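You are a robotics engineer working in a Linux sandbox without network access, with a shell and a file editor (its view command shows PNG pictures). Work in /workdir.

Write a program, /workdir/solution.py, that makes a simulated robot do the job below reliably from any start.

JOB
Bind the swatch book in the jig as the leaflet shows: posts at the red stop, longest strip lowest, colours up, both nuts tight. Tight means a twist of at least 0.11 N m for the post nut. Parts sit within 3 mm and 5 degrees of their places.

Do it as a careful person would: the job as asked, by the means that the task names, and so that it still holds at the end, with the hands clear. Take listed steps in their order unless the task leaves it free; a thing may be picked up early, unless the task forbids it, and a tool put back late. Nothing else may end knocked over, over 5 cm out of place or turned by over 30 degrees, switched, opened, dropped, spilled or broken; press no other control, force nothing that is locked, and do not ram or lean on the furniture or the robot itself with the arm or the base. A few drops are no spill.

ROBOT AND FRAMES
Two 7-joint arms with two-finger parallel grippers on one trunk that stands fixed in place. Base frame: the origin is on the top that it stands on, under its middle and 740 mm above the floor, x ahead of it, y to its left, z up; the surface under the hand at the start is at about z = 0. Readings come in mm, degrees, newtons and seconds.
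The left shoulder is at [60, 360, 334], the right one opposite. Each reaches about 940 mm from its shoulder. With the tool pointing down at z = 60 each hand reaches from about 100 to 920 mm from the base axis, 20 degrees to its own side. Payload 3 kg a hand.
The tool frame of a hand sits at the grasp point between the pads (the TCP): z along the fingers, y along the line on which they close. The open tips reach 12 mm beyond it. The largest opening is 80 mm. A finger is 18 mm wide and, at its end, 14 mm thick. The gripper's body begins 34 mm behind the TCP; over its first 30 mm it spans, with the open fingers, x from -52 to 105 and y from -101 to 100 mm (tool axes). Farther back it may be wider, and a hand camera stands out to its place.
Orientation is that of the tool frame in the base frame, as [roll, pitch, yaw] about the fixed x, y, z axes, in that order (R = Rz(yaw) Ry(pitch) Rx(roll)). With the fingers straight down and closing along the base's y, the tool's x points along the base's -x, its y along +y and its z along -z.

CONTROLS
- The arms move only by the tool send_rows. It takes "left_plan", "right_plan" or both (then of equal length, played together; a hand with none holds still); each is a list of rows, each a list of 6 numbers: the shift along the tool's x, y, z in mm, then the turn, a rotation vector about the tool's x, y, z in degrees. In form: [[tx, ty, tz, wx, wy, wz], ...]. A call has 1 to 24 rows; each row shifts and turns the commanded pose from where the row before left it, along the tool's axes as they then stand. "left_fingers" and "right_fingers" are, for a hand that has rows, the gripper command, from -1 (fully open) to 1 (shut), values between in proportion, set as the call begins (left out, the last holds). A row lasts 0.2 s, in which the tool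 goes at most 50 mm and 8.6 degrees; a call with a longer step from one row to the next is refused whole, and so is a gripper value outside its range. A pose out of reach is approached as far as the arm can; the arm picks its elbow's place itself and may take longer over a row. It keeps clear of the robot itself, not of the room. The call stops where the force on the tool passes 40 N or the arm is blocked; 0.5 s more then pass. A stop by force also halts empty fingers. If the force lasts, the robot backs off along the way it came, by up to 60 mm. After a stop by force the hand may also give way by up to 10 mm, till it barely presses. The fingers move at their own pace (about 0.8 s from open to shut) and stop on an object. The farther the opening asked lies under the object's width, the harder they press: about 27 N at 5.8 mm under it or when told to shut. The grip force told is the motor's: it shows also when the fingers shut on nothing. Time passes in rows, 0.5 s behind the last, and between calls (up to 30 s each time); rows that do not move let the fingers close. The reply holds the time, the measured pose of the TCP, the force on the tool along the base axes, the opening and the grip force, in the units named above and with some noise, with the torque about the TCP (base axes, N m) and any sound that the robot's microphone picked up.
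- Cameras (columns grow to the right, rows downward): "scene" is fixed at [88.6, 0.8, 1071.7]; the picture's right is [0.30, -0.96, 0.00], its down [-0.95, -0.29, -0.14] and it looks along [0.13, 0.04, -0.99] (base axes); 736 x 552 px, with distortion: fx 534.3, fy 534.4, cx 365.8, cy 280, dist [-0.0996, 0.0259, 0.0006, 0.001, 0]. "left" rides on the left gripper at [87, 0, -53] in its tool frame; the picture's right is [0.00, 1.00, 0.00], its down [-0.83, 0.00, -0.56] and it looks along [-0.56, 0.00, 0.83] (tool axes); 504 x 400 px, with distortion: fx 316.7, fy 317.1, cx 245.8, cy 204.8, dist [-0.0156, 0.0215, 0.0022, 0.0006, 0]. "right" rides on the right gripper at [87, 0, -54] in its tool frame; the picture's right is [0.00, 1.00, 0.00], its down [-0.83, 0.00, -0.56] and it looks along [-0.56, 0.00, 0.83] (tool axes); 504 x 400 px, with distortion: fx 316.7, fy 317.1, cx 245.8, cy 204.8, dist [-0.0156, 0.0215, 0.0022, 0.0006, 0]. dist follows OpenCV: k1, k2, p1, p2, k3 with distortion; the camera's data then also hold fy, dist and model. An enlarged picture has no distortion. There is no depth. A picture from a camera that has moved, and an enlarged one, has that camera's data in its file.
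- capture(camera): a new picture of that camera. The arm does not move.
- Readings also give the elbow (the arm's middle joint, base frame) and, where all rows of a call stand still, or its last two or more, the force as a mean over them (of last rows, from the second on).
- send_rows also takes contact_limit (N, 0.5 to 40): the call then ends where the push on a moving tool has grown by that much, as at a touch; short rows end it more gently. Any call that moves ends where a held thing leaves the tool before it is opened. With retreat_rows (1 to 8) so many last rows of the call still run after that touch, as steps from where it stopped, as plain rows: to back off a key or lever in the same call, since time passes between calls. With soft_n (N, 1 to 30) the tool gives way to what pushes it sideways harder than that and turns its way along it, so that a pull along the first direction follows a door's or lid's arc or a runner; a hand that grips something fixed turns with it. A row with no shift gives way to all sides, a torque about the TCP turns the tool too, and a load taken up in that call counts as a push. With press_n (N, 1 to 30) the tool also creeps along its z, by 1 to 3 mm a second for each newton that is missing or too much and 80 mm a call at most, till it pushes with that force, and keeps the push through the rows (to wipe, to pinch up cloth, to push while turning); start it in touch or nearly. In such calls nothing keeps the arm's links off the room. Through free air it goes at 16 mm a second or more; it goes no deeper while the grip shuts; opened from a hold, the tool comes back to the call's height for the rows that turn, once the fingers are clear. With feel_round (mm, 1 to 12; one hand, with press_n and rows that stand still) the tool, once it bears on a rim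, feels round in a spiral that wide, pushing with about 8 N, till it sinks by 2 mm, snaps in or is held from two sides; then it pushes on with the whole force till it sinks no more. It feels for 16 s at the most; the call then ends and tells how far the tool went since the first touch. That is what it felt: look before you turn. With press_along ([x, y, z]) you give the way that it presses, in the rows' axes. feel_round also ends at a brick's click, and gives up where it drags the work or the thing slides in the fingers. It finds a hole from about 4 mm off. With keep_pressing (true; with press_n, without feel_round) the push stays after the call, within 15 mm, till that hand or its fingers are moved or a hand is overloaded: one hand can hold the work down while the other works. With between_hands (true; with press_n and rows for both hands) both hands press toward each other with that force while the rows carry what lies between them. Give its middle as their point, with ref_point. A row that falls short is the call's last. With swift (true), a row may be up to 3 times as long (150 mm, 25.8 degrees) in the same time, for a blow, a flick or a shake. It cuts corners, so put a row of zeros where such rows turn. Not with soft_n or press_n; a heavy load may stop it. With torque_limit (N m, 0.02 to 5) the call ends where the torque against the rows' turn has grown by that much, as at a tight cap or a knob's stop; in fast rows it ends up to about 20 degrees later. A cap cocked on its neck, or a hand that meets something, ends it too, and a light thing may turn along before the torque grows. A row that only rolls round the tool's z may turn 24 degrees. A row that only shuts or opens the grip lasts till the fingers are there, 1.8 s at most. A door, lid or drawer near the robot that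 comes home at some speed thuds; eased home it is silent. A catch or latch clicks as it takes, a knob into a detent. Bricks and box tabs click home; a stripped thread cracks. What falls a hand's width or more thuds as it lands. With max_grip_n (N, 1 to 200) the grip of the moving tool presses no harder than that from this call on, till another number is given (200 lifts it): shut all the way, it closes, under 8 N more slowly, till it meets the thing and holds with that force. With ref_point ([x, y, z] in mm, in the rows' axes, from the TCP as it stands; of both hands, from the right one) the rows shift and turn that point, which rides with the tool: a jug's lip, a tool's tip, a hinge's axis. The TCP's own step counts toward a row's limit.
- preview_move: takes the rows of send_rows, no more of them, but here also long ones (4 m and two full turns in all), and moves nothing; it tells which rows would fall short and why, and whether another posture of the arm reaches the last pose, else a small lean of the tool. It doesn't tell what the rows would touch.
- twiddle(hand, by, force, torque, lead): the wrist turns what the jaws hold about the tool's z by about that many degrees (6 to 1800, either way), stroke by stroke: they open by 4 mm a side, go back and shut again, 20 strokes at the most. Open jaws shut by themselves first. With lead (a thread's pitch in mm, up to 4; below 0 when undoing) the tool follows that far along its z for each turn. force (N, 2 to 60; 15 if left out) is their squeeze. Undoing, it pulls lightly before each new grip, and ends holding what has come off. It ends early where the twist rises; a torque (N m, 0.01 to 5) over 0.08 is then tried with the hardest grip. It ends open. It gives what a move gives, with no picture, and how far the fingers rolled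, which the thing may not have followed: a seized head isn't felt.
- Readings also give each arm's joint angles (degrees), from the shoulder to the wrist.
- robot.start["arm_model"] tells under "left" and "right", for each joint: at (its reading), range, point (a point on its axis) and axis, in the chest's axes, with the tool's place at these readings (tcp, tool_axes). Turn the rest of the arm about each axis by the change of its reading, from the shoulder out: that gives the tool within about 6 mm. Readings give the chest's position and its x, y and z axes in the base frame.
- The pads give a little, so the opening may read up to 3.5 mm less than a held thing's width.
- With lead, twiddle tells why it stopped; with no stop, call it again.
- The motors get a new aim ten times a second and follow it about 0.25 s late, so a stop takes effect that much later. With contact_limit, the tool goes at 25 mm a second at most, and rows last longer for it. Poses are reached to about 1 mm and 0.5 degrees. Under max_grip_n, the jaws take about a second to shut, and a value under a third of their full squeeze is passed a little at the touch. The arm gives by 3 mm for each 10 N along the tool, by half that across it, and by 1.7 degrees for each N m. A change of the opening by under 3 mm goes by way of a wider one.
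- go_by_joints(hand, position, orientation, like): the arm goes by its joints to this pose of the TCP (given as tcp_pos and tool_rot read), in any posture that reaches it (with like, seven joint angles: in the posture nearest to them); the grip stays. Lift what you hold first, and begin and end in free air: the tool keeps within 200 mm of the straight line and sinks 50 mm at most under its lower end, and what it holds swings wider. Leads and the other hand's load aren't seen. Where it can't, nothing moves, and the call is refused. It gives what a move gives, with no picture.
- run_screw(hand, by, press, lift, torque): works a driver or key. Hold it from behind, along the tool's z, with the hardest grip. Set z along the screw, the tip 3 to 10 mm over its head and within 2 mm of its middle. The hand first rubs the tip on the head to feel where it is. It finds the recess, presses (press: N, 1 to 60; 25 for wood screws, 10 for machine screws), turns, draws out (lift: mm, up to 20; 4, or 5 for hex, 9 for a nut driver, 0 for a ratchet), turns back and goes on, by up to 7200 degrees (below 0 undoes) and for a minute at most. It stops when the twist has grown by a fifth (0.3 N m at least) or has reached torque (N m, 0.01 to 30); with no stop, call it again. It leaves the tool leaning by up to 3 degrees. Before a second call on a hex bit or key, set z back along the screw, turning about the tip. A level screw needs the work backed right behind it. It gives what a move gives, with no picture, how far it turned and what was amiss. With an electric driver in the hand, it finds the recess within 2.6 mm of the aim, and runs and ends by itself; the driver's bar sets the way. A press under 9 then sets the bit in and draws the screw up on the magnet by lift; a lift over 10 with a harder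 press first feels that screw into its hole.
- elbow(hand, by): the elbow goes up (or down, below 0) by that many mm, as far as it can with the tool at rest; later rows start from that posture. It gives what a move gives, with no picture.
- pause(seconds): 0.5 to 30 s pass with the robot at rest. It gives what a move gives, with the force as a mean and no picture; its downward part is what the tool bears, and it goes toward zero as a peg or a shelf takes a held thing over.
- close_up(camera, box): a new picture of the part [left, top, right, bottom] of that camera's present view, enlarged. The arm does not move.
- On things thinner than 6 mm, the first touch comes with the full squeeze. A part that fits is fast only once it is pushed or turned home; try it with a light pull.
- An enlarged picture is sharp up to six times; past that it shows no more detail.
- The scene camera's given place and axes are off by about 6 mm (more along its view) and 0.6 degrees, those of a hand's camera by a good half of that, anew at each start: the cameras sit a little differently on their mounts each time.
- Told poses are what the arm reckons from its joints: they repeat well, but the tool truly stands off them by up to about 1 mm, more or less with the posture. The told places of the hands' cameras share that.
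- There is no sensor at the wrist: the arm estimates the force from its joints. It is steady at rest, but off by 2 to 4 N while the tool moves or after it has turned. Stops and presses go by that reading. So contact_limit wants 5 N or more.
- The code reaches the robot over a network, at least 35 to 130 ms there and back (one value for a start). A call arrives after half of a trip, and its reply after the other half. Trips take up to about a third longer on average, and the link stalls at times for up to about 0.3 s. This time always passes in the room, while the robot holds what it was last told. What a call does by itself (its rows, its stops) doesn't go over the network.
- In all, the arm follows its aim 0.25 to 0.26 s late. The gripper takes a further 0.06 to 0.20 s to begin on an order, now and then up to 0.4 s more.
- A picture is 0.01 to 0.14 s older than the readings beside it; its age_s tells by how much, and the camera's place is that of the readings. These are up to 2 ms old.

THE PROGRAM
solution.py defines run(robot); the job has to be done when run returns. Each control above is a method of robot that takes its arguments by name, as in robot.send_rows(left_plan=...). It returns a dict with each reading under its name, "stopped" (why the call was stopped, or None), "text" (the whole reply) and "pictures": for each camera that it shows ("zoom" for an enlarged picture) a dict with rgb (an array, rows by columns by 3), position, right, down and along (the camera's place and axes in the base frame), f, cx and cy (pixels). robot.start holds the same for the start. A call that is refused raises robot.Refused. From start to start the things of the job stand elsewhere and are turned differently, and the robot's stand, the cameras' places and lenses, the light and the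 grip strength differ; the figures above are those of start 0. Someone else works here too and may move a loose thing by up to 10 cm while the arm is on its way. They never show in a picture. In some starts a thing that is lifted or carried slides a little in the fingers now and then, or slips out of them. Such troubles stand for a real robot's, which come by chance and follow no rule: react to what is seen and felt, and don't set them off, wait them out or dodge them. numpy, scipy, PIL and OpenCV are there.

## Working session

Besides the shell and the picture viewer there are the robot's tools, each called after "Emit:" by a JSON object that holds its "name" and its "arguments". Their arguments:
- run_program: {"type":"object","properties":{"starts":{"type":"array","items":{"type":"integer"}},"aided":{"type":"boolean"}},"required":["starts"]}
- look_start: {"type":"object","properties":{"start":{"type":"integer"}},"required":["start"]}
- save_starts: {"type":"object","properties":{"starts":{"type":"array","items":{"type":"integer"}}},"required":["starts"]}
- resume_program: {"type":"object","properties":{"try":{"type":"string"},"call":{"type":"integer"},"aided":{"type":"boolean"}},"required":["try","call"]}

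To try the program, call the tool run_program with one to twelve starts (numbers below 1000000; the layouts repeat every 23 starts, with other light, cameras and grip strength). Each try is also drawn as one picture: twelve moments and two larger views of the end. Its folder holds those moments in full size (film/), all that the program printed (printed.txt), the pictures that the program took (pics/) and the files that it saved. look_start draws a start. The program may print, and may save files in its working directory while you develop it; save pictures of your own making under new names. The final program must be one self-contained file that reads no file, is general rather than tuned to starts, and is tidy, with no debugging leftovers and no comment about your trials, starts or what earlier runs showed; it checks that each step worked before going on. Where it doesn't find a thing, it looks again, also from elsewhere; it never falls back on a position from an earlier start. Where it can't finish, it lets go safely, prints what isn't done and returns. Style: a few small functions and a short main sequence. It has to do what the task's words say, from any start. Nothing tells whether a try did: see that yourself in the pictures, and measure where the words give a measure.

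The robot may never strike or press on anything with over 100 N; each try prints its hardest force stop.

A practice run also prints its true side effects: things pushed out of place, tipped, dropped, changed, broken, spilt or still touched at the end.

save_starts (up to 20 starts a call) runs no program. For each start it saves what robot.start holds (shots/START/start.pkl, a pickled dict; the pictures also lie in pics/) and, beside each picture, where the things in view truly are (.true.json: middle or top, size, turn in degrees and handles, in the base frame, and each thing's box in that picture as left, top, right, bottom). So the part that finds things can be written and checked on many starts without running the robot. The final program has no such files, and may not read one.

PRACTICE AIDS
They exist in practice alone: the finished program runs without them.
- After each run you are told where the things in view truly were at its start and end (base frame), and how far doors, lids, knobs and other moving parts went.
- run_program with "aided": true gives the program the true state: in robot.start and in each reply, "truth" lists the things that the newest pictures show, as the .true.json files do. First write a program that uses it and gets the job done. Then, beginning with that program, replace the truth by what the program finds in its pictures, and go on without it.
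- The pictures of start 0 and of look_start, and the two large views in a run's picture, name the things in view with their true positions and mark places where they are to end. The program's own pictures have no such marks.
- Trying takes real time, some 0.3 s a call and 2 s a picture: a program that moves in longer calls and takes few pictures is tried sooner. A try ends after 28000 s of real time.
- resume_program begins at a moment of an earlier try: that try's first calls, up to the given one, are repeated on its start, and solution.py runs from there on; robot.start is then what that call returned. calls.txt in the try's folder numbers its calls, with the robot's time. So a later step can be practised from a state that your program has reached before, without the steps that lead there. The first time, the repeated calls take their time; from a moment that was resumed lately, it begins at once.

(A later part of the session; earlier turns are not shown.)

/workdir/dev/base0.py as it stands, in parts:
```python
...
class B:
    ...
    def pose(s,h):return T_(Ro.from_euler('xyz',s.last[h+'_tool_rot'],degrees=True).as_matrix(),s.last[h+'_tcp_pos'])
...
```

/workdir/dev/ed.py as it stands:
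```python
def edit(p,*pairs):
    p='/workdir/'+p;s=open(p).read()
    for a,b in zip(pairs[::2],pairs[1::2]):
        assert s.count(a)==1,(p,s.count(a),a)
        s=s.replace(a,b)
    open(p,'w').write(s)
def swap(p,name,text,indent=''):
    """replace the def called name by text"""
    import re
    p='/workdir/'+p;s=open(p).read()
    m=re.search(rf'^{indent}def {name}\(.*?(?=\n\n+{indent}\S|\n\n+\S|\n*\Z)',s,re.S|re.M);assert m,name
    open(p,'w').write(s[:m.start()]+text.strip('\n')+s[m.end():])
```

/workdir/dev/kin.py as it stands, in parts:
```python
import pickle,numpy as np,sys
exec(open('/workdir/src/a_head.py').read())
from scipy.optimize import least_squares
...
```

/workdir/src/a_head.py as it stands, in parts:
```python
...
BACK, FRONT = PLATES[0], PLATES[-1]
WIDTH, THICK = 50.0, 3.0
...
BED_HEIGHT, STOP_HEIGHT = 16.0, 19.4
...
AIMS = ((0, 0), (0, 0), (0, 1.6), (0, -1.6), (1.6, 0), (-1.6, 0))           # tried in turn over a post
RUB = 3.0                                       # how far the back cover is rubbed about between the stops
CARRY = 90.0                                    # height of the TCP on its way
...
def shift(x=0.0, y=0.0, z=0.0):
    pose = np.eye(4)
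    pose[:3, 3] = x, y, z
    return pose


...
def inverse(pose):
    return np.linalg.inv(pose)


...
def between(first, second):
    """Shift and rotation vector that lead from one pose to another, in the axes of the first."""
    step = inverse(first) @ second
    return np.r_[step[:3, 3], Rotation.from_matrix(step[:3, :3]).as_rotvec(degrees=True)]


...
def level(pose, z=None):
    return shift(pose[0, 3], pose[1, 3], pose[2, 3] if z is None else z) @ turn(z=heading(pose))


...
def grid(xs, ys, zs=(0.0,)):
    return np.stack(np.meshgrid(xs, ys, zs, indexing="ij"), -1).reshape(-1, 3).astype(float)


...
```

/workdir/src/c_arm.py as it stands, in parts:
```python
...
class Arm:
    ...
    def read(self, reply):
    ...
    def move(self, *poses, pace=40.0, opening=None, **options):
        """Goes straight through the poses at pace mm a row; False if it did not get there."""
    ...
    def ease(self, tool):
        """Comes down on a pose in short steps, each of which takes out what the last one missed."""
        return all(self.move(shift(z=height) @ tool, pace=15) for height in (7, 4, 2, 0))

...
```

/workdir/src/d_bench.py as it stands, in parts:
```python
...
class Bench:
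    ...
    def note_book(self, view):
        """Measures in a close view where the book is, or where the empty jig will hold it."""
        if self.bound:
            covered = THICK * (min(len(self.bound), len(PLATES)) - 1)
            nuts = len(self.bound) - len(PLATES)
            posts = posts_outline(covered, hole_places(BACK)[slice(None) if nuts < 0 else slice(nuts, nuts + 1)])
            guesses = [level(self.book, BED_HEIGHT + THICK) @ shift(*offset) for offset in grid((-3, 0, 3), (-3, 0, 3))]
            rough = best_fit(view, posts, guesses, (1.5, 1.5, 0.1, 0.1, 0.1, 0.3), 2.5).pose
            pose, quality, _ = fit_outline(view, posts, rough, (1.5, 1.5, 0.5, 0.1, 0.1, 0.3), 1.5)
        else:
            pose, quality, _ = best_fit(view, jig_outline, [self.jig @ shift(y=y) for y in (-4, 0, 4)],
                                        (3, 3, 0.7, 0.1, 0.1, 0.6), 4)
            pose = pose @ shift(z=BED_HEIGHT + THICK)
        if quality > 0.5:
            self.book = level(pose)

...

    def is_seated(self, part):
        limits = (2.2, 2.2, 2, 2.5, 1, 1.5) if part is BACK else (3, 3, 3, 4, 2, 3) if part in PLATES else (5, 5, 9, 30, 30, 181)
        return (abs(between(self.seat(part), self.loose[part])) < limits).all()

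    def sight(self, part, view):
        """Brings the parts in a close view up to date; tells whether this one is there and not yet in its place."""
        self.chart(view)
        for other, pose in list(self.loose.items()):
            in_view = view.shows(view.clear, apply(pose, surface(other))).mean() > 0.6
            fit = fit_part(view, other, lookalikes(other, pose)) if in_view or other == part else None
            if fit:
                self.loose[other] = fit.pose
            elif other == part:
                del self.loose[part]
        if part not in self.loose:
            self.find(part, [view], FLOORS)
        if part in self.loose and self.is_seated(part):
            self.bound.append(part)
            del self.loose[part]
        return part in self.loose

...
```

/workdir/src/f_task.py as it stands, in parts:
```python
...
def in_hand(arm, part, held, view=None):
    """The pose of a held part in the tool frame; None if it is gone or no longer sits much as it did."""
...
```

```bash
cd /workdir && cat src/e_plan.py src/f_task.py
```

```text
# ---------------------------------------------------------------- choosing a grip

# place: distance from a plate's end with the holes; yaw, lean: of the tool against the part;
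# depth: how far the finger tips reach below the part's frame; span: what the fingers close on.
Grip = namedtuple("Grip", "place yaw lean depth span cost")


def grips(part, pose):
    if part in NUTS:
        ways = [(180, -20, 0), (180, 0, 12), (0, 0, 35)] if tilt(pose) > 45 else [(yaw, 0, 0) for yaw in range(0, 360, 30)]
        return [Grip(part.length / 2, yaw, lean, -5, part.length, cost) for yaw, lean, cost in ways]
    places = [place for place in part.length / 2 + np.arange(-80, 81, 8) if 20 < place < part.length - 9]
    best = part.length / 3 + 14
    edges = [Grip(place, yaw, lean, depth, WIDTH, abs(place - best) / 10 + abs(lean) / 2 + 4 * (depth < 5) + 15 * (place > 90))
             for place, yaw, lean, depth in product(places, (0, 180), (0, -20, 20), (7, 3))]
    return edges + [Grip(np.mean(HOLES), yaw, 0, -10, 58, -5) for yaw in (90, -90) if part is BACK]


def opening_for(grip):
    return grip.span + (6 if grip.span == WIDTH else 12)


def finger_tips(opening):
    """Points on the end faces of the fingers."""
    return grid((-7, 0, 7), np.outer((-1, 1), opening / 2 + np.array([0, 6, 12])).ravel(), [FINGER_TIP])


def bite(pose, tool):
    """How far the pads reach below the top of a plate, on the worse side."""
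    pads = apply(inverse(upper_face(pose)) @ tool, grid((-7, 7), (-24, 24), [FINGER_TIP]))
    return -pads[:, 2].reshape(2, 2).min(0).max()


def footing(nut):
    """The level frame under the knurl of a nut; if the nut lies on its side, x points to its top."""
    x, y, _ = apply(nut, (0, 0, NUT_KNURL))
    return shift(x, y, apply(nut, (0, 0, NUT_MIDDLE))[2] - NUT_MIDDLE) @ turn(z=heading(nut))


def upright(part, pose):
    return footing(pose) if part in NUTS else upper_face(pose)


def is_skewed(held):
    return abs(held[1, 2]) > 0.1


def grasp(part, pose, grip):
    """The tool pose for a grip, as deep as the table allows.

    Where a plate lies rolled with one edge on the table, the fingers stay nearly upright.
    """
    pose = upright(part, pose)
    roll = np.degrees(np.arcsin(pose[2, 1]))
    for unroll in (0, np.clip(roll, -3, 3) - roll):
        tool = (pose @ shift(part.length / 2 - grip.place) @ turn(x=unroll) @ turn(z=grip.yaw) @ DOWN
                @ turn(y=grip.lean) @ shift(z=grip.depth + 0.45 * abs(unroll) - FINGER_TIP))
        tool = shift(z=max(0.0, -0.7 - apply(tool, finger_tips(opening_for(grip)))[:, 2].min())) @ tool
        if grip.span != WIDTH or bite(pose, tool) > 2.5:
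            break
    return tool


def placings(part, seat, held):
    """The tool poses that put a held part on a seat."""
    return [seat @ turn(z=yaw) @ inverse(held) for yaw in (range(0, 360, 30) if part in NUTS else [0])]


def placing_cost(arm, obstacles, tool, opening, postures):
    """How awkward it is to let go at a tool pose, coming from one of some postures; inf if it cannot be done."""
    able = arm.postures(tool, arm.over(tool))
    space = room(obstacles, shift(z=8) @ tool, opening) if able else 0
    if space < 0.5:
        return np.inf
    return 3 / space + 3 * (0 not in able) + 6 * set(able).isdisjoint(postures)


def binding_cost(bench, arm, part, held, postures, obstacles):
    """The least cost of bringing a held part to its seat, and the tool pose there."""
    if is_skewed(held) or held[2, 2] > -0.7 or (part in PLATES[1:] and part.length / 2 - inverse(held)[0, 3] > 97):
        return np.inf, None
    opening = part.length + 12 if part in NUTS else WIDTH + 8
    return min(((placing_cost(arm, obstacles, tool, opening, postures), tool)
                for tool in placings(part, bench.seat(part), held)), key=lambda option: option[0])


def can_seat(bench, part):
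    """Whether either hand, with any grip, has room to put a part on its seat."""
    seat, obstacles = bench.seat(part), bench.obstacles(part)
    return any(binding_cost(bench, arm, part, inverse(grasp(part, seat, grip)) @ seat, [0], obstacles)[0] < np.inf
               for grip, arm in product(grips(part, seat), bench.arms))


def gripping_cost(obstacles, pose, grip, tool):
    """How risky a grip is; BLOCKED or more if the fingers cannot get to it."""
    space = min(room(obstacles, at, opening_for(grip)) for at in (tool, raised(tool)))
    blocked = space < 0.3 or (grip.span == WIDTH and bite(pose, tool) < 1.8)
    return grip.cost + 8 / max(space, 0.3) + BLOCKED * blocked


def effort(arm, tool):
    way = between(arm.pose, tool)
    return np.linalg.norm(way[:3]) / 400 + np.linalg.norm(way[3:]) / 120


def choose(bench, part, pose, failures):
    """The cheapest cost, arm and grip for a part at a pose. From DETOUR on, the part must be set down between."""
    obstacles, options = bench.obstacles(part), [(np.inf, None, None)]
    for grip in grips(part, pose):
        tool = grasp(part, pose, grip)
        cost = gripping_cost(obstacles, pose, grip, tool)
        for arm in bench.arms:
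            postures = arm.postures(tool, arm.over(tool))
            if postures:
                onward = binding_cost(bench, arm, part, inverse(tool) @ pose, postures, obstacles)[0]
                tried = sum(9 * (part in PLATES and abs(old.place - grip.place) < 12) + 3 * ((who, old.yaw) == (arm, grip.yaw))
                            for who, old in failures)
                options.append((cost + min(onward, DETOUR) + tried + effort(arm, tool) + 3 * (0 not in postures), arm, grip))
    return min(options, key=lambda option: option[0])


def bare_spots(bench, part, near):
    """The poses in which a part would lie free on the bare table, the nearest first."""
    obstacles, height = bench.obstacles(part), 0 if part in NUTS else THICK
    spots = [shift(x, y, height) @ turn(z=yaw) for x, y, yaw in grid(range(140, 460, 20), range(-460, 760, 20), range(0, 360, 90))]
    area = grid(np.linspace(-1, 1, 15) * (part.length / 2 + 20), np.linspace(-1, 1, 9) * (32 if part in NUTS else 48))
    for spot in sorted(spots, key=lambda spot: np.linalg.norm(between(spot, near))):
        if (bench.share_of("table", apply(spot, area)) > 0.98
                and gap(apply(inverse(spot), obstacles), area.min(0), area.max(0) + (0, 0, 60)) > 0):
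            yield spot


def free_spot(bench, arm, part, held):
    """A place to set a held part down, if possible one from which it can go straight to its seat."""
    obstacles, usable = bench.obstacles(part), []
    for spot in bare_spots(bench, part, arm.pose @ held):
        if placing_cost(arm, obstacles, spot @ inverse(held), WIDTH + 12, [arm.posture]) < np.inf:
            if choose(bench, part, spot, [])[0] < 25:
                return spot
            usable.append(spot)
    return usable[0] if usable else None


def flattening(bench, arm, plate):
    """The least step aside, and lift on the way, that bring a rolled plate to lie flat within the fingers' reach."""
    pose, obstacles = upper_face(bench.loose[plate]), bench.obstacles(plate)
    low, high = np.array([-plate.length / 2, -WIDTH / 2, -THICK]), np.array([plate.length / 2, WIDTH / 2, 60])
    for x, y, lift in sorted(grid(range(-120, 121, 8), range(-120, 121, 8), (5, 20)), key=lambda way: np.linalg.norm(way * (1, 1, 3))):
        spot = level(shift(x, y) @ pose, THICK)
        ground = apply(spot, surface(plate))
        ground = ground[(abs(apply(inverse(pose), ground)) > high + 8).any(1)]
        if (gap(apply(inverse(spot), obstacles), low, high) > 6 and len(ground) and bench.share_of("table", ground) > 0.9
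                and arm.reaches(shift(x, y) @ arm.pose, arm.posture)
                and all(gap(apply(inverse(shift(share * x, share * y, lift) @ pose), obstacles), low, high) > 0
                        and room(obstacles, shift(share * x, share * y, lift * (share < 1)) @ arm.pose, WIDTH + 6) > 0
                        for share in np.linspace(0.2, 1, 5))
                and choose(bench, plate, spot, [])[0] < BLOCKED):
            return shift(x, y), shift(z=lift)
    return None


def tipping(bench, arm, nut):
    """A tipped tool pose low over the bare table, with room for the wrist among the things of the job."""
    obstacles = bench.obstacles(nut)
    for spot, aside in product(bare_spots(bench, nut, level(arm.pose)), (0, -40, 40, -80, 80)):
        down = shift(*spot[:2, 3], 39) @ turn(z=arm.bearing(spot) + aside) @ DOWN
        tool = down @ turn(y=TIPPING)
        along, across, _ = apply(inverse(bench.jig) @ tool, (0, 0, -270))
        if (abs(along) < 420 and abs(across) < 240 and abs(arm.last_joint(down, 0)) < 130 and 0 in arm.postures(shift(z=70) @ down, tool)
                and min(room(obstacles, shift(z=8) @ tool @ shift(z=-back), WIDTH) for back in (0, 90)) > 0):
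            return tool
    return None


def top_of(part, pose):
    return footing(pose) @ shift(z=2 * NUT_MIDDLE) if part in NUTS else level(upper_face(pose))


def pressing(bench, part, step):
    """The cheapest cost, arm and tool pose with which the finger tips press on a part and slide it by a step."""
    obstacles, options = bench.obstacles(None), []
    for arm, yaw in product(bench.arms, range(0, 360, 15)):
        tool = top_of(part, bench.loose[part]) @ turn(z=yaw) @ DOWN @ shift(z=-FINGER_TIP)
        cost = sum(placing_cost(arm, obstacles, at, PRESS_OPENING, [arm.posture]) for at in (tool, step @ tool))
        options.append((cost + effort(arm, tool) if arm.postures(tool, step @ tool) else np.inf, arm, tool))
    return min(options, key=lambda option: option[0])


def slides_freely(bench, part, step):
    """Whether a part meets nothing as it slides by a step, and stays on the rails if it lies on them."""
    pose, points = top_of(part, bench.loose[part]), bench.obstacles(part)
    if part in PLATES and pose[2, 3] > 8:
        points = points[~np.isin(points[:, 2], (RAIL_HEIGHT, BOARD_HEIGHT))]
        before, after = (abs(between(bench.jig, at)[1]) for at in (pose, step @ pose))
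        if after > max(14, before + 2):
            return False
    corner = np.array([part.length / 2, min(part.length, WIDTH) / 2, 50])
    gaps = [gap(apply(inverse(shift(*share * step[:3, 3]) @ pose), points), -corner, corner) for share in np.linspace(0, 1, 6)]
    return min(gaps) >= min(gaps[0] - 0.5, 2)


def clearing(bench, part):
    """What to slide, this part or a neighbour, and a short step that lets the fingers at this part."""
    near = [other for other, pose in bench.loose.items() if close(pose, bench.loose[part], 130, 181)]
    options = [(BLOCKED, None, None)]
    for distance in (10, 20, 40, 80, 120):
        for other, angle in product(near, np.radians(np.arange(0, 360, 45) + heading(bench.jig))):
            before, step = bench.loose[other], shift(distance * np.cos(angle), distance * np.sin(angle))
            cost = pressing(bench, other, step)[0] if slides_freely(bench, other, step) else np.inf
            if cost < np.inf:
                bench.loose[other] = step @ before
                options.append((cost + distance / 8 + choose(bench, part, bench.loose[part], [])[0], other, step))
                bench.loose[other] = before
        cost, other, step = min(options, key=lambda option: option[0])
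        if cost < 40:
            break
    return other, step


# ---------------------------------------------------------------- handling parts

def in_hand(arm, part, held, view=None):
    """The pose of a held part in the tool frame; None if it is gone or no longer sits much as it did."""
    if not arm.loaded:
        return None
    view = view or arm.look()
    guesses = [arm.pose @ turn(y=lean) @ held for lean in ((0, -8, 8) if part in PLATES else [0])]
    fit = fit_part(view, part, guesses, 4) or fit_part(view, part, guesses, 10) or fit_part(view, part, guesses, 4, 0.47)
    return inverse(arm.pose) @ fit.pose if fit else None


def lay_flat(bench, arm, plate):
    """Moves a plate that is gripped askew just off what it leans on; carried far, it would twist out."""
    way = flattening(bench, arm, plate)
    if way:
        (step, lift), start = way, arm.pose
        arm.move(lift @ start, lift @ step @ start, shift(z=2) @ step @ start, pace=5, contact_limit=15)
        bench.loose[plate] = shift(*(arm.pose - start)[:2, 3]) @ level(bench.loose[plate], THICK)
        let_go(arm)
    return bool(way)


def pick(bench, arm, part, grip):
    """Grips a part under the hand and lifts it; gives its pose in the tool frame, or None."""
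    above = grasp(part, bench.loose[part], grip) @ shift(z=-28)
    if not (arm.move(*arm.ascent(above)[::-1], above, opening=opening_for(grip)) and bench.sight(part, arm.look())):
        return None
    pose = bench.loose[part]
    tool = grasp(part, pose, grip)
    start = tool @ shift(z=-11 if grip.span == WIDTH else -20)
    if not (close(tool @ shift(z=-28), above, 6, 6) and arm.ease(start)):
        return None
    arm.move(tool, pace=2, contact_limit=8)
    if between(arm.pose, tool)[2] < 2.2 or (grip.span == WIDTH and bite(pose, arm.pose) > 1):
        arm.fingers(0)
        if arm.stopped:
            arm.fingers(0)
        if -8 < arm.opening - grip.span < 2:
            held = inverse(arm.pose) @ pose
            if grip.span == WIDTH and is_skewed(held) and lay_flat(bench, arm, part):
                return None
            arm.move(shift(z=30) @ arm.pose, pace=10)
            seen = in_hand(arm, part, held)
            return held if seen is None and arm.loaded else seen
        arm.fingers(max(opening_for(grip), arm.opening + 6))
    arm.move(above)
    return None


def hover(bench, arm, part, tool):
    """Brings a hand over a tool pose and looks; tells whether the part is there."""
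    bench.make_way_for(arm)
    return arm.travel(arm.over(tool), tool, opening=80) and bench.sight(part, arm.look())


def slide(bench, part, step):
    """Presses the finger tips on a part and slides it along; it lags a little behind them."""
    _, arm, tool = pressing(bench, part, step)
    bench.make_way_for(arm)
    if arm.travel(shift(z=10) @ tool, tool, step @ tool, opening=PRESS_OPENING):
        arm.move(shift(z=-5) @ tool, pace=2, contact_limit=6)
        start, lag = arm.pose, 4 * step[:3, 3] / np.linalg.norm(step[:3, 3])
        arm.move(start, start, start, shift(*lag) @ step @ start, pace=3, press_n=7)
        bench.loose[part] = shift(*(arm.pose - start)[:2, 3] - lag[:2]) @ bench.loose[part]
    arm.lift()


def make_room(bench, part):
    """Has a close look at a part that seems hemmed in and, if it is, slides it or its neighbour aside."""
    cost, arm, tool = pressing(bench, part, shift())
    if cost == np.inf:
        del bench.loose[part]
    elif hover(bench, arm, part, tool) and choose(bench, part, bench.loose[part], [])[0] >= BLOCKED:
        other, step = clearing(bench, part)
        if other is None:
            raise Unfinished("no grip on it is in reach")
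        slide(bench, other, step)


def fetch(bench, part, failures):
    """One try at picking a part up; gives the arm and the part's pose in its tool frame, which is None if it failed."""
    held = None
    for looks in range(4):
        cost, arm, grip = choose(bench, part, bench.loose[part], failures)
        if cost >= BLOCKED:
            make_room(bench, part)
            return None, None
        tool = grasp(part, bench.loose[part], grip)
        if looks and close(arm.pose, arm.over(tool), 40, 35) and arm.reaches(tool, arm.posture):
            held = pick(bench, arm, part, grip)
            break
        if not hover(bench, arm, part, tool):
            break
    if held is None:
        failures.append((arm, grip))
    return arm, held


def resting(part, seat, held):
    """The tool pose that brings a held part as near its seat as the finger tips allow."""
    tool = seat @ inverse(held)
    tips = apply(inverse(held), grid((-7, 7), (-40, 40), [FINGER_TIP]))[:, 2].min()
    return shift(z=max(0.3, 0.8 - tips - (0 if part in NUTS else THICK))) @ tool


def let_go(arm):
    if arm.loaded:
        arm.fingers(arm.opening + 9)
    arm.lift()


def unload(arm):
    """Lowers whatever the hand still holds till it touches, and lets go of it."""
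    if arm.loaded:
        arm.move(shift(z=FINGER_TIP - arm.pose[2, 3]) @ arm.pose, pace=5, contact_limit=8)
        let_go(arm)


def set_down(bench, arm, part, held, origin):
    """Lays a held part on the bare table, or else where it came from."""
    held, origin = inverse(arm.pose) @ upright(part, arm.pose @ held), upright(part, origin)
    for spot in (free_spot(bench, arm, part, held), origin):
        tool = None if spot is None else resting(part, spot, held)
        if tool is not None and arm.loaded and arm.travel(shift(z=8) @ tool, tool):
            arm.move(tool, pace=2, contact_limit=8)
            let_go(arm)
            bench.loose[part] = spot
    unload(arm)


def tip_over(bench, arm, nut):
    """Gives a toppled nut a quarter turn towards its foot and lets it go just above the table."""
    tool = tipping(bench, arm, nut)
    if tool is None:
        return
    above = shift(z=70) @ tool
    if arm.travel(above @ turn(y=-TIPPING), tool) and arm.move(above, tool, contact_limit=10):
        arm.fingers(WIDTH)
        bench.loose[nut] = level(tool, 0)
    if tilt(arm.pose) > 10:
        arm.move(above, above @ turn(y=-TIPPING))


def hand_over(bench, giver, plate, held):
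    """Lets the other hand take an overturned plate from its coloured side; gives the arm that holds it, and how."""
    taker = bench.arms[giver is bench.arms[0]]
    seen = in_hand(giver, plate, held) if giver.travel(giver.ready) and taker.travel(taker.ready) else None
    if seen is not None and giver.hold_out() and taker.hold_out():
        pose, place = giver.pose @ seen, inverse(seen)[0, 3]
        place += 24 if plate.length / 2 - place > 54 else -24
        tool = min((pose @ shift(place, 0, 5) @ turn(z=yaw) @ DOWN for yaw in (0, 180)), key=lambda tool: effort(taker, tool))
        if taker.move(tool @ shift(z=-25), opening=WIDTH + 14) and taker.move(tool, pace=4, contact_limit=10):
            taker.fingers(0)
        if taker.loaded:
            held = inverse(taker.pose) @ giver.pose @ seen
            giver.fingers(WIDTH + 14)
    for arm in (giver, taker) if taker.loaded else (taker, giver):
        if tilt(arm.pose) > 30:
            arm.move(arm.pose @ shift(z=-60), arm.ready)
    return taker if taker.loaded else giver, held


def look_at_book(bench, arm, part, held, tool):
    """Holds a nut over its post, or a plate beside its seat, and measures it and the book in one picture."""
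    middle = apply(inverse(tool) @ bench.book, (np.mean(hole_places(BACK)), 0, 0))
    obstacles = bench.obstacles(part)
    stands = [raised(tool @ shift(middle[0] - ahead, middle[1] + aside), 85)
              for ahead in (35, 10) for aside in (-55, 55) if part in PLATES] + [raised(tool, 85)]
    stand = min(stands, key=lambda stand: (not arm.postures(stand, tool), room(obstacles, stand, WIDTH) < 5))
    if not (arm.travel(stand, tool) or (arm.loaded and arm.travel(arm.over(tool), tool))):
        return None
    view = arm.look()
    held = in_hand(arm, part, held, view)
    if held is not None:
        view.hide(apply(arm.pose @ held, np.r_[surface(part), surface(part) - (0, 0, THICK)]))
        bench.note_book(view)
    return held


def lay_in_jig(bench, arm, part, held):
    """Lowers the back cover and rubs it round under a light push till it is between the stops."""
    seat = bench.seat(part)
    if not arm.ease(shift(z=5) @ seat @ inverse(held)):
        return False
    arm.move(seat @ inverse(held), pace=2, contact_limit=8)
    corners = RUB * np.array([(-1, -1), (-1, 1), (1, 1), (1, -1), (0, 0)])
    arm.move(arm.pose, arm.pose, arm.pose, press_n=6)
    height = arm.pose[2, 3] - (seat @ inverse(held))[2, 3]
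    arm.move(*[seat @ shift(x, y, height) @ inverse(held) for x, y in corners], pace=0.85, press_n=6)
    return True


def thread(bench, arm, part, held):
    """Lowers a plate over both posts; tells whether they have come through its holes."""
    seat = bench.seat(part)
    tips = POST_HEIGHT - THICK * (PLATES.index(part) - 1)
    for x, y in AIMS:
        tool = seat @ shift(x, y) @ inverse(held)
        if not arm.ease(shift(z=tips + 2) @ tool):
            return False
        arm.move(shift(z=tips - 6) @ tool, pace=1.5, contact_limit=8)
        held = in_hand(arm, part, held)
        if held is None:
            return False
        holes = apply(inverse(seat) @ arm.pose @ held, grid(hole_places(part), [0]))
        if holes[:, 2].max() < tips - 3 and abs(holes[:, 1]).max() < 3:
            end = resting(part, seat @ shift(x / 2, y / 2), held)
            if not arm.move(end, pace=4, contact_limit=12):
                arm.move(end, pace=4, contact_limit=8)
            return True
        arm.move(shift(z=8) @ arm.pose)
    return False


def turn_tight(bench, arm, nut):
    """Turns the nut between the fingers till the twist stops them; gives how far that was, or None.

    Close to the arm's base the strokes are kept short, since long ones swing the wrist against it.
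    """
    rolled, middle = 0, shift(*arm.pose[:2, 3], bench.seat(nut)[2, 3] + NUT_KNURL + 3)
    stroke = 90 * abs(arm.posture)
    for _ in range(40 if stroke else 8):
        reply = arm.read(arm.robot.twiddle(hand=arm.side, by=stroke or 720, force=15, torque=TWIST, lead=PITCH))
        rolled += reply["fingers rolled"]
        if arm.stopped:
            return rolled if "torque asked" in arm.stopped else None
        if not arm.move(middle @ turn(z=heading(arm.pose) + stroke) @ DOWN):
            break
    return None


def screw_on(bench, arm, part, held):
    """Sets a nut on the tip of its post and runs it down; tells whether the tip went in."""
    seat = bench.seat(part)
    tip = POST_HEIGHT - THICK * (len(PLATES) - 1)
    for aside, ahead in AIMS[1:]:
        tool = min(placings(part, seat, held), key=lambda tool: abs(between(arm.pose, tool)[5])) @ shift(ahead, aside)
        if not arm.ease(shift(z=tip + 2) @ tool):
            return False
        arm.move(shift(z=tip - 5.5) @ tool, pace=0.7, contact_limit=5.5)
        held = in_hand(arm, part, held)
        if held is None:
            return False
        if between(seat, arm.pose @ held)[2] < tip - 2.5:
            turn_tight(bench, arm, part)
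            return True
        arm.move(shift(z=8) @ arm.pose)
    return False


def deliver(bench, arm, part, held):
    """Puts a held part in its place or, failing that, on the table, and looks where it has ended up."""
    put = lay_in_jig if part is BACK else screw_on if part in NUTS else thread
    origin = bench.loose.pop(part)
    if part in PLATES and held[2, 2] > 0:
        arm, held = hand_over(bench, arm, part, held)
        bench.make_way_for(arm)
    cost, tool = binding_cost(bench, arm, part, held, [arm.posture], bench.obstacles(part))
    if cost < np.inf:
        seen = look_at_book(bench, arm, part, held, tool)
        if seen is not None and put(bench, arm, part, seen):
            let_go(arm)
    elif part in NUTS and held[2, 2] > -0.7:
        tip_over(bench, arm, part)
    if arm.loaded:
        set_down(bench, arm, part, held, origin)
    arm.lift(opening=80)
    bench.loose.setdefault(part, bench.seat(part))
    bench.sight(part, arm.look())


def bind(bench, part):
    """Brings one part to its place in the book, trying again till it is seen there."""
    failures = []
    for _ in range(16):
        if part not in bench.loose:
            bench.search(part)
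        if not can_seat(bench, part):
            raise Unfinished("no hand has room over its place")
        arm, held = fetch(bench, part, failures)
        if held is not None:
            deliver(bench, arm, part, held)
        if part in bench.bound:
            return
    raise Unfinished("I could not bring it to its place")


def try_nut(bench, nut):
    """Takes hold of a nut on its post and tightens it; tells whether it was tight already."""
    obstacles = bench.obstacles(nut)
    options = [(arm, grasp(nut, bench.seat(nut), grip)) for arm in bench.arms for grip in grips(nut, bench.seat(nut))]
    arm, tool = min(options, key=lambda option: effort(*option) + placing_cost(
        option[0], obstacles, option[1], nut.length + 14, [option[0].posture]))
    bench.make_way_for(arm)
    if not (arm.travel(shift(z=30) @ tool, tool, opening=nut.length + 14) and arm.move(tool, pace=4, contact_limit=10)):
        raise Unfinished("I cannot get at the " + nut.name)
    rolled = turn_tight(bench, arm, nut)
    let_go(arm)
    return rolled is not None and rolled < 45


def tighten(bench):
    """Tries both nuts in turn till neither gives any more."""
    if not any(all([try_nut(bench, nut) for nut in NUTS]) for _ in range(4)):
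        raise Unfinished("the nuts do not get tight")


def run(robot):
    bench = Bench(robot)
    try:
        for part in PLATES + NUTS:
            bind(bench, part)
        tighten(bench)
        print("The swatch book is bound.")
    except (Unfinished, robot.Refused) as reason:
        left = [part.name for part in PLATES + NUTS if part not in bench.bound] + ["tightening the nuts"]
        print(f"Stopped at: {left[0]} ({reason}). Not done: {', '.join(left)}.")
    for arm in bench.arms:
        unload(arm)
        arm.park()
```

```bash
cd /workdir && for f in dev/x2.py dev/rs.py /tmp/c.py dev/hooks.py dev/t19.py dev/mkd.sh dev/mk.sh dev/xr.sh dev/stop1.py dev/sm.py dev/lg.sh dev/ed.py dev/lib.py; do echo "=== $f"; cat $f; done; ls runs | tail -20
```

```text
=== dev/x2.py


def run(robot):
    global RUB
    robot = resumed(robot); bench = Bench(robot); arm = bench.arms[0]
    arm.mount, arm.balance, arm.calibrated = np.array(MOUNT), np.array(BAL), True
    bench.jig = shift(270, 400) @ turn(z=90); bench.book = true = bench.jig @ shift(z=19); bench.fixed = apply(bench.jig, fixtures())
    held = np.array(HELD)
    for RUB, bias in [(r, b) for b in ((0, 2.2), (0, -2.2), (2.2, 0), (-2.2, 0), (2, 2), (-2, -2), (0, 0)) for r in (2.0, 3.0)]:
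        tool = true @ inverse(held)
        held = look_at_book(bench, arm, BACK, held, tool)
        bench.book = true @ shift(*bias)
        lay_in_jig(bench, arm, BACK, held); let_go(arm); arm.lift(opening=80)
        bench.book = true
        fit = fit_part(arm.look(), BACK, [true]); bench.loose[BACK] = fit.pose
        print(RUB, bias, bench.is_seated(BACK), between(true, fit.pose), [(t.get('centre'), t.get('tilt')) for t in robot.truth if t['name'] == 'back cover'])
        bench.book = shift(500)
        held = pick(bench, arm, BACK, min(grips(BACK, true)[-2:], key=lambda g: effort(arm, grasp(BACK, true, g))))
        bench.book = true
=== dev/rs.py


def resumed(robot):
    """A spy whose start holds both hands' pictures."""
    pics = {side: robot.capture(camera=side)["pictures"][side] for side in ("left", "right")}
    spy = _Spy(robot); spy.start = dict(robot.start, pictures=pics)
    return spy
=== /tmp/c.py

MOUNT=[[0.0007801371803001006, -0.8266861862870015, -0.5626627238303885, 89.86915451486232], [0.999991583088375, 0.002911355177085853, -0.0028909796676134074, 4.712353216699626], [0.004028043990029328, -0.5626557325872411, 0.8266814993988483, -58.077236504461894], [0.0, 0.0, 0.0, 1.0]]
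BAL=[0.9888009758415814, 1.0, 1.0710810316526718]
HELD=[[-0.9999786418006713, 0.005147839821739292, 0.004026870702003822, 23.559353372410158], [0.005124143425842802, 0.9999696255414646, -0.0058729165339159025, 0.05397125033459815], [-0.004056981221589567, -0.005852156835959564, -0.9999746462604604, 10.690905615236403], [0.0, 0.0, 0.0, 1.0]]
=== dev/hooks.py

# ---- practice-only logging
import pickle as _pk, sys as _sys, time as _time
np.set_printoptions(precision=2, suppress=True, linewidth=220)
_LOG = open('log.txt', 'w'); _N = [0]; _T = [0]
def dbg(*a):
    print(f'[{_N[0]} {_T[0]:.0f}s]', *a, file=_LOG, flush=True)
def PV(T): return None if T is None else np.r_[T[:3, 3], heading(T), np.degrees(np.arccos(np.clip(T[2, 2], -1, 1)))]
class _Spy:
    def __init__(s, r): s._r = r; s.start = r.start; s.Refused = r.Refused
    def __getattr__(s, n):
        def f(**k):
            _N[0] += 1
            fr = _sys._getframe(1); who = []
            while fr and len(who) < 4: who.append(fr.f_code.co_name); fr = fr.f_back
            try: r = getattr(s._r, n)(**k)
            except s._r.Refused as e:
                dbg('  REFUSED', n, e); raise
            _T[0] = r.get('t', _T[0])
            h = k.get('hand') or ('left' if 'left_plan' in k else 'right')
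            if n == 'preview_move': dbg('  preview', h, r['text'][:230])
            elif n in ('close_up', 'capture'):
                s.truth = r.get('truth')
                if s.truth: print(_N[0], [(t['name'][:4] + str(max(t['size'])), t.get('centre'), t.get('yaw'), t.get('tilt')) for t in s.truth if t['name'] in ('back cover', 'front cover', 'colour strip', 'post nut')], file=open('truth.txt', 'a'))
            else:
                extra = [l for l in r['text'].split('\n') if not l.startswith(('t:', 'left_', 'right_', 'chest', 'left joints', 'right joints'))]
                dbg('  ', '<'.join(w for w in who if w not in ('move', '_run', 'run', 'g', '<genexpr>', '<module>')), h[0], r[h + '_tcp_pos'], r[h + '_tool_rot'], 'F', r[h + '_ft_force'], 'w', r[h + '_gripper_width'], 'q', [round(q) for q in r[h + '_joint angles']], {a: b for a, b in k.items() if not a.endswith(('plan', 'fingers')) and a not in ('hand', 'position', 'orientation', 'like')} or '', extra or '', 'STOP' if r.get('stopped') else '')
            return r
        return f
_vi = View.__init__
def _vinit(self, picture, camera, balance, fingers=()):
    _vi(self, picture, camera, balance, fingers); self.n = _N[0]
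    _pk.dump((picture, camera, balance, fingers), open(f'v{_N[0]:03d}.pkl', 'wb'))
View.__init__ = _vinit
_fo = fit_outline; _bf = best_fit; _deep = [0]; _FITS = open('fits.pkl', 'wb')
def _note(view, outline, fit, guess):
    if fit.pose is None: return
    fr = _sys._getframe(2); who = fr.f_code.co_name
    if who == 'fit_nut': return
    if who == 'fit_part':
        who = _CALLER.f_code.co_name + ' ' + fr.f_locals['part'].name + ' UNDER' * (fr.f_locals['part'].paint == 'underside')
        if who.startswith('find_part') and fit.quality < .55: return
        if who.startswith('sight') and _CALLER.f_locals['part'].name != fr.f_locals['part'].name: return
    dbg('  FIT', who, 'view', view.n, PV(fit.pose), 'q %.2f' % fit.quality, 'moved', between(guess, fit.pose) if guess is not None else '')
    _pk.dump((view.n, who, fit.quality, fit.pose, guess, np.vstack([view.project(apply(fit.pose, e[:, :3])) for e, _ in outline(apply(inverse(fit.pose), view.camera[:3, 3]))])), _FITS); _FITS.flush()
def fit_outline(view, outline, guess, *a):
    fit = _fo(view, outline, guess, *a)
    if not _deep[0]: _note(view, outline, fit, guess)
    return fit
def best_fit(view, outline, guesses, *a):
    guesses = list(guesses)
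    _deep[0] += 1; fit = _bf(view, outline, guesses, *a); _deep[0] -= 1
    _note(view, outline, fit, guesses[0] if guesses else None); return fit
_fp = fit_part
def fit_part(view, part, guesses, *a):
    if _sys._getframe(1).f_code.co_name != 'fit_part': _fp.__globals__['_CALLER'] = _sys._getframe(1)
    fit = _fp(view, part, guesses, *a)
    if part in NUTS and fit: (lambda: _note(view, nut_outline, fit, guesses[0]))()
    return fit
def _show(x):
    if isinstance(x, np.ndarray): return str(PV(x)) if x.shape == (4, 4) else str(x)
    if isinstance(x, Arm): return x.side + str(x.posture)
    if isinstance(x, Part): return x.name
    if isinstance(x, (float, np.floating)): return '%.1f' % x
    if isinstance(x, tuple): return '(' + ' '.join(map(_show, x)) + ')'
    return '' if isinstance(x, (Bench, View, list)) else str(x)
def _trace(name):
    f = globals()[name]
    def g(*a, **k):
        if _sys._getframe(1).f_code.co_name in ('free_spot', 'clearing'): return f(*a, **k)
        if name == 'bind': dbg('=====', a[1].name)
        r = f(*a, **k); dbg('>>', name, *[_show(x) for x in a if isinstance(x, (Arm, Part))], '->', _show(r)); return r
    globals()[name] = g
for _n in 'bind choose pick free_spot set_down look_at_book lay_in_jig thread screw_on try_nut turn_tight slide clearing tipping tip_over make_room lay_flat flattening hand_over'.split():
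    if _n in globals(): _trace(_n)
_run = run
def run(robot):
    t = _time.process_time()
    try: _run(_Spy(robot))
    finally: dbg('cpu', _time.process_time() - t)
=== dev/t19.py
exec(open('/workdir/dev/lib.py').read())
import re
class B: note_book=Bench.note_book
rows=[]
for d in sorted(glob.glob('/workdir/runs/02[0-2]_start*'))+['/workdir/runs/029_start16']:
    F=list(fits(d))
    for n,who,q,pose,guess,_ in F:
        if who=='note_book':
            w,held=[(w,p) for m,w,_,p,_,_ in F if m==n and w.startswith('in_hand')][-1]
            part=[p for p in PLATES+NUTS if p.name in w][0];v=view(d,n)
            v.hide(apply(held,np.r_[surface(part),surface(part)-(0,0,THICK)]))
            b=B();b.bound=(PLATES+NUTS)[:(PLATES+NUTS).index(part)];b.book=b.jig=guess;b.note_book(v)
            rows.append((round(float(np.hypot(*(b.book-pose)[:2,3])),2),d[-11:],n,part.name,round(float(q),2),str(PV(pose)),str(PV(b.book))))
print(len(rows),np.percentile([r[0] for r in rows],[50,80,90]))
for r in sorted(rows)[-26:]:print(*r)
=== dev/mkd.sh
#!/bin/sh
cd /workdir; dev/mk.sh src/[a-f]_*.py dev/hooks.py "$@"; python -m pyflakes solution.py 2>/dev/null | head
=== dev/mk.sh
#!/bin/sh
cd /workdir; cat "$@" > solution.py; python -c "import ast;ast.parse(open('solution.py').read())"
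=== dev/xr.sh
#!/bin/sh
# xr.sh N [extra]: builds a solution that resumes with N parts already bound
cd /workdir; N=$1; shift; cat > /tmp/xr.py <<F


_bi = Bench.__init__
def _binit(self, robot):
    _bi(self, robot); self.bound = (PLATES + NUTS)[:$N]
Bench.__init__ = _binit
def run(robot):
    _run(resumed(robot))
F
dev/mkd.sh dev/rs.py /tmp/xr.py "$@"
=== dev/stop1.py


_bind1 = bind; _count = [0]
def bind(bench, part):
    if part in bench.bound: return
    if _count[0] >= 1: raise Unfinished("enough")
    _count[0] += 1; _bind1(bench, part)
_fetch1 = fetch; _fc = [0]
def fetch(*a):
    _fc[0] += 1
    if _fc[0] > 4: raise Unfinished("enough fetching")
    return _fetch1(*a)
=== dev/sm.py
# one line per run: the calls each part took and what went amiss
import sys,re
for d in sys.argv[1:]:
    out=[];cur=None
    for l in open(f'/workdir/runs/{d}/log.txt'):
        m=re.match(r'\[(\d+) ',l)
        if not m:continue
        n=int(m[1]);ev=None
        if '=====' in l: cur=[l.split('===== ')[1][:3]+'@%d'%n];out.append(cur);continue
        if '>> pick' in l: ev=re.search(r'pick (\w)\D+?(-?\d)',l).expand(r'\1\2')+('!' if 'None' in l else '')
        elif '>> look_at_book' in l and 'None' in l: ev='LOST%d'%n
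        elif re.search('>> (thread|screw_on|lay_in_jig|is_seated|try_nut).*False',l): ev=l.split()[3].upper()+str(n)
        elif '>> set_down' in l: ev='setdown%d'%n
        elif '>> turn_tight' in l: ev='T'+l.split('-> ')[1].strip().replace('.0','')
        elif '>> ' in l and l.split()[3] in ('slide','tip_over','make_room','lay_flat','hand_over'): ev=l.split()[3]+str(n)
        elif 'REFUSED' in l: ev='ref%d'%n
        elif 'out of reach' in l: ev='short%d'%n
        elif 'search' in l and not any(e.startswith('search') for e in cur[-1:]) and n>20: ev='search%d'%n
        elif 'STOP' in l and 'as much as was asked' not in l and 'torque asked' not in l: ev='STOP%d'%n
        elif 'sound' in l or 'heard' in l: ev='snd%d'%n
        if ev and cur is not None: cur.append(ev)
    print(d,'|',' '.join(c[0]+':'+','.join(c[1:14])+('..' if len(c)>14 else '') for c in out),'| end',n,l.split()[-1][:5])
=== dev/lg.sh
#!/bin/bash
# lg.sh rundir from to [width] [exclude-regex]: log lines by call number, compacted
awk -v a=$2 -v b=$3 '{n=substr($1,2)+0; if(n>=a&&n<=b)print}' /workdir/runs/$1/log.txt | grep -vE "${5:-ease<}" | sed -E "s/^\[([0-9]+) [0-9]+s\]/\1/; s/the commanded pose now lies[^\"']*//; s/the force on the tool changed by as much as was asked/LIMIT/; s/, / /g; s/ +/ /g; s/\[ /[/g; s/<bind//; s/'s line as far along as the tool got//; s/(right|left) hand out of reach approached as far as the arm can/SHORT/; s/(<[a-z_]+)(<[a-z_]+)+/\1/; s/'contact_limit': /cl/; s/'stops so far[^']*'//; s/ F \[[^]]*\]//; s/go_by_joints it found no way there; nothing moved/gj noway/" | cut -c1-${4:-220}
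=== dev/ed.py
def edit(p,*pairs):
    p='/workdir/'+p;s=open(p).read()
    for a,b in zip(pairs[::2],pairs[1::2]):
        assert s.count(a)==1,(p,s.count(a),a)
        s=s.replace(a,b)
    open(p,'w').write(s)
def swap(p,name,text,indent=''):
    """replace the def called name by text"""
    import re
    p='/workdir/'+p;s=open(p).read()
    m=re.search(rf'^{indent}def {name}\(.*?(?=\n\n+{indent}\S|\n\n+\S|\n*\Z)',s,re.S|re.M);assert m,name
    open(p,'w').write(s[:m.start()]+text.strip('\n')+s[m.end():])
=== dev/lib.py
# re-run recorded close-range plate fits with the present vision code
import pickle,sys,glob,numpy as np
for f in sorted(glob.glob('/workdir/src/[a-f]_*.py')): exec(compile(open(f).read(),f,'exec'))
np.set_printoptions(precision=1,suppress=True,linewidth=200)
def PV(T): return None if T is None else np.r_[T[:3, 3], heading(T), tilt(T)]
def fits(d):
    with open(d+'/fits.pkl','rb') as f:
        while True:
            try:yield pickle.load(f)
            except EOFError:return
def view(d,n): return View(*pickle.load(open(f'{d}/v{n:03d}.pkl','rb')))
sys.path.insert(0,'/workdir');from mont import mont
def crop(v,c,pose,R=26):
    u=v.project(c);s=v.focal/np.linalg.norm(c-v.camera[:3,3]);k=200/(2*R*s)
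    M=np.array([[k,0,100-k*u[0]],[0,k,100-k*u[1]]]);im=np.uint8(np.clip(cv2.warpAffine(v.rgb,M,(200,200),flags=cv2.INTER_CUBIC)*1.3,0,255))
    if pose is not None:
        for p in v.project(apply(pose,nut_outline(apply(inverse(pose),v.camera[:3,3]))[0][0][:,:3]))[::2]:
            cv2.circle(im,tuple(np.round((M@[*p,1])*16).astype(int).tolist()),8,(0,255,255),-1,cv2.LINE_AA,4)
    return im

def tool_of(d,n):
    tips=pickle.load(open(f'{d}/v{n:03d}.pkl','rb'))[3];mid=(tips[0].mean(0)+tips[1].mean(0))/2
    ey=tips[0].mean(0)-tips[1].mean(0);ey/=np.linalg.norm(ey);ez=tips[0][1]-tips[0][0];ez/=np.linalg.norm(ez)
    tool=np.eye(4);tool[:3,:3]=np.c_[np.cross(ey,ez),ey,ez];tool[:3,3]=mid-3*ez
    return tool
021_start11
021_start2
021_start23
021_start29
021_start4
021_start7
022_start12
022_start13
022_start14
022_start15
022_start16
022_start17
023_start17
024_start17
025_start15
026_start15
027_start15
028_start15
029_start16
030_start17
```

```bash
cd /workdir && cat runs/030*/printed.txt | cut -c1-220 | grep -v "^ *[0-9]* *send_rows" | head -120
```

```text
2.0 (0, 2.2) False [-1.09  1.66  2.63  3.55 -0.04 -0.46] [([269.0, 399.0, 36.0], 4)]
3.0 (0, 2.2) False [-0.36  2.22  1.83  3.29 -0.22  0.74] [([269.0, 400.0, 36.0], 4)]
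2.0 (0, -2.2) False [-0.11 -2.21  2.8  -0.85  1.21  0.83] [([272.0, 400.0, 36.0], 1)]
3.0 (0, -2.2) True [ 0.99 -1.03  0.37 -0.67 -0.19 -0.31] [([271.0, 401.0, 35.0], 0)]
2.0 (2.2, 0) True [ 0.82 -0.03  0.05 -1.09 -0.23  0.14] [([270.0, 401.0, 35.0], 0)]
3.0 (2.2, 0) True [ 1.06  0.7   0.06 -0.91 -0.2  -0.32] [([269.0, 401.0, 35.0], 0)]
2.0 (-2.2, 0) True [-0.25 -0.29  0.12 -0.93 -0.32 -0.12] [([270.0, 399.0, 35.0], 0)]
3.0 (-2.2, 0) True [-0.32 -0.45  0.05 -0.91 -0.41 -0.18] [([270.0, 399.0, 35.0], 0)]
2.0 (2, 2) False [ 0.58  2.46  1.67  3.14 -0.31  0.05] [([268.0, 400.0, 36.0], 4)]
3.0 (2, 2) False [ 0.24  2.99  1.97  3.31 -0.24  1.1 ] [([268.0, 400.0, 36.0], 4)]
2.0 (-2, -2) False [-2.31 -2.17  2.72 -0.93  1.27  0.82] [([272.0, 398.0, 36.0], 1)]
3.0 (-2, -2) False [-2.12 -2.01  4.05 -5.66  1.59 -1.26] [([272.0, 398.0, 36.0], 1)]
2.0 (0, 0) False [ 0.48  1.8   1.95  3.24 -0.23  0.59] [([269.0, 400.0, 36.0], 4)]
3.0 (0, 0) True [ 0.86 -0.85  0.61 -0.52  0.05 -0.5 ] [([271.0, 401.0, 35.0], 0)]
```

```bash
cd /workdir && grep -n -A14 "def note_book" dev/src_022/d_bench.py; cat > /tmp/e.py <<'E'
exec(open('/workdir/dev/ed.py').read())
edit('src/d_bench.py',
'''            guesses = [level(self.book, BED_HEIGHT + THICK) @ shift(*offset) for offset in grid((-3, 0, 3), (-3, 0, 3))]
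''','''            offsets = (-3, 0, 3) if nuts < 0 else [0]
            guesses = [level(self.book, BED_HEIGHT + THICK) @ shift(*offset) for offset in grid(offsets, offsets)]
''',
'''    def is_seated(self, part):''','''    def is_seated(self, part, pose):''',
'''abs(between(self.seat(part), self.loose[part])) < limits''','''abs(between(self.seat(part), pose)) < limits''',
'''self.is_seated(part):''','''self.is_seated(part, self.loose[part]):''')
edit('src/a_head.py','''RUB = 3.0                                       # how far the back cover is rubbed about between the stops''',
'''RUBS = ((2.5, 3), (3, 4.5), (3, 6))             # how far the back cover is rubbed along and across the jig''')
swap('src/f_task.py','lay_in_jig','''
def lay_in_jig(bench, arm, part, held):
    """Lowers the back cover and rubs it round under a light push, ever wider, till it is between the stops."""
    seat = bench.seat(part)
    if not arm.ease(shift(z=5) @ seat @ inverse(held)):
        return False
    arm.move(seat @ inverse(held), pace=2, contact_limit=8)
    for rub in RUBS:
        arm.move(arm.pose, arm.pose, arm.pose, press_n=6)
        height = arm.pose[2, 3] - (seat @ inverse(held))[2, 3]
        corners = np.array([(-1, -1), (-1, 1), (1, 1), (1, -1), (0, 0)]) * rub
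        arm.move(*[seat @ shift(x, y, height) @ inverse(held) for x, y in corners], pace=sum(rub) / 5, press_n=6)
        seen = in_hand(arm, part, held)
        if seen is None or bench.is_seated(part, arm.pose @ seen):
            break
    return True
''')
edit('dev/x2.py','''    global RUB
''','','''for RUB, bias in [(r, b) for b in ((0, 2.2), (0, -2.2), (2.2, 0), (-2.2, 0), (2, 2), (-2, -2), (0, 0)) for r in (2.0, 3.0)]:''',
'''for bias in ((0, 2.2), (0, -2.2), (2, 2), (-2, -2), (2, -2), (-2, 2), (0, 3), (0, 1), (0, -1), (0, 0)):''',
'print(RUB, bias, bench.is_seated(BACK)','print(_N[0], bias, bench.is_seated(BACK, fit.pose)')
E
python /tmp/e.py && python dev/t19.py | tail -16 && dev/mkd.sh dev/rs.py /tmp/c.py dev/x2.py
```

```text
73:    def note_book(self, view):
74-        """Measures in a close view where the book is, or where the empty jig will hold it."""
75-        if self.bound:
76-            covered = THICK * (min(len(self.bound), len(PLATES)) - 1)
77-            nuts = len(self.bound) - len(PLATES)
78-            posts = posts_outline(covered, hole_places(BACK)[slice(None) if nuts < 0 else slice(nuts, nuts + 1)])
79-            pose, quality, _ = fit_outline(view, posts, level(self.book, BED_HEIGHT + THICK),
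80-                                           (1.5, 1.5, 0.5, 0.1, 0.1, 0.3), 2.5)
81-        else:
82-            pose, quality, _ = fit_outline(view, jig_outline, self.jig, (4, 4, 0.7, 0.1, 0.1, 1), 5)
83-            pose = pose @ shift(z=BED_HEIGHT + THICK)
84-        if quality > 0.5:
85-            self.book = level(pose)
86-
87-    def obstacles(self, but):
3.12 022_start12 384 back cover 0.49 [267.5 300.8  -0.1  91.4   0. ] [270.6 300.7  19.4  89.9   0. ]
3.83 022_start12 136 back cover 0.37 [267.2 300.9   0.1  90.5   0. ] [271.  300.9  19.1  90.3   0. ]
3.85 022_start12 161 back cover 0.38 [267.  301.1   0.1  90.5   0. ] [270.9 301.1  19.1  90.3   0. ]
3.88 022_start12 274 back cover 0.32 [267.3 300.3   0.1  90.6   0. ] [271.1 300.5  19.1  90.3   0. ]
3.93 022_start12 335 back cover 0.34 [266.9 300.7   0.1  90.5   0. ] [270.8 300.7  19.2  90.2   0. ]
3.97 022_start12 109 back cover 0.44 [267.  301.    0.1  90.3   0. ] [270.9 301.   19.1  90.2   0. ]
3.99 022_start12 249 back cover 0.38 [266.9 300.5   0.1  90.4   0. ] [270.9 300.5  19.1  90.3   0. ]
4.06 022_start12 59 back cover 0.44 [267.1 301.2   0.1  90.4   0. ] [271.2 301.2  19.   90.4   0. ]
4.09 022_start12 186 back cover 0.52 [267.  301.5   0.1  90.2   0. ] [271.1 301.2  19.1  90.2   0. ]
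4.14 029_start16 77 blue strip 0.25 [268.9 302.4  19.1  90.2   0. ] [267.7 298.4  19.1  90.1   0. ]
4.32 022_start12 299 back cover 0.42 [266.5 300.5   0.1  90.1   0. ] [270.8 300.4  19.1  90.2   0. ]
4.51 022_start12 84 back cover 0.5 [266.4 301.1   0.1  90.    0. ] [270.9 301.   19.   90.3   0. ]
4.66 029_start16 201 blue strip 0.23 [268.1 302.6  19.   90.2   0. ] [267.8 297.9  19.   90.1   0. ]
4.74 029_start16 139 blue strip 0.28 [268.7 302.6  19.   90.2   0. ] [267.  298.2  19.1  90.    0. ]
4.83 022_start12 358 back cover 0.46 [266.9 300.8  -0.3  91.2   0. ] [270.2 297.3  19.2  90.    0. ]
4.89 022_start12 34 back cover 0.45 [266.1 301.4   0.1  90.    0. ] [270.9 301.4  19.1  90.2   0. ]
```

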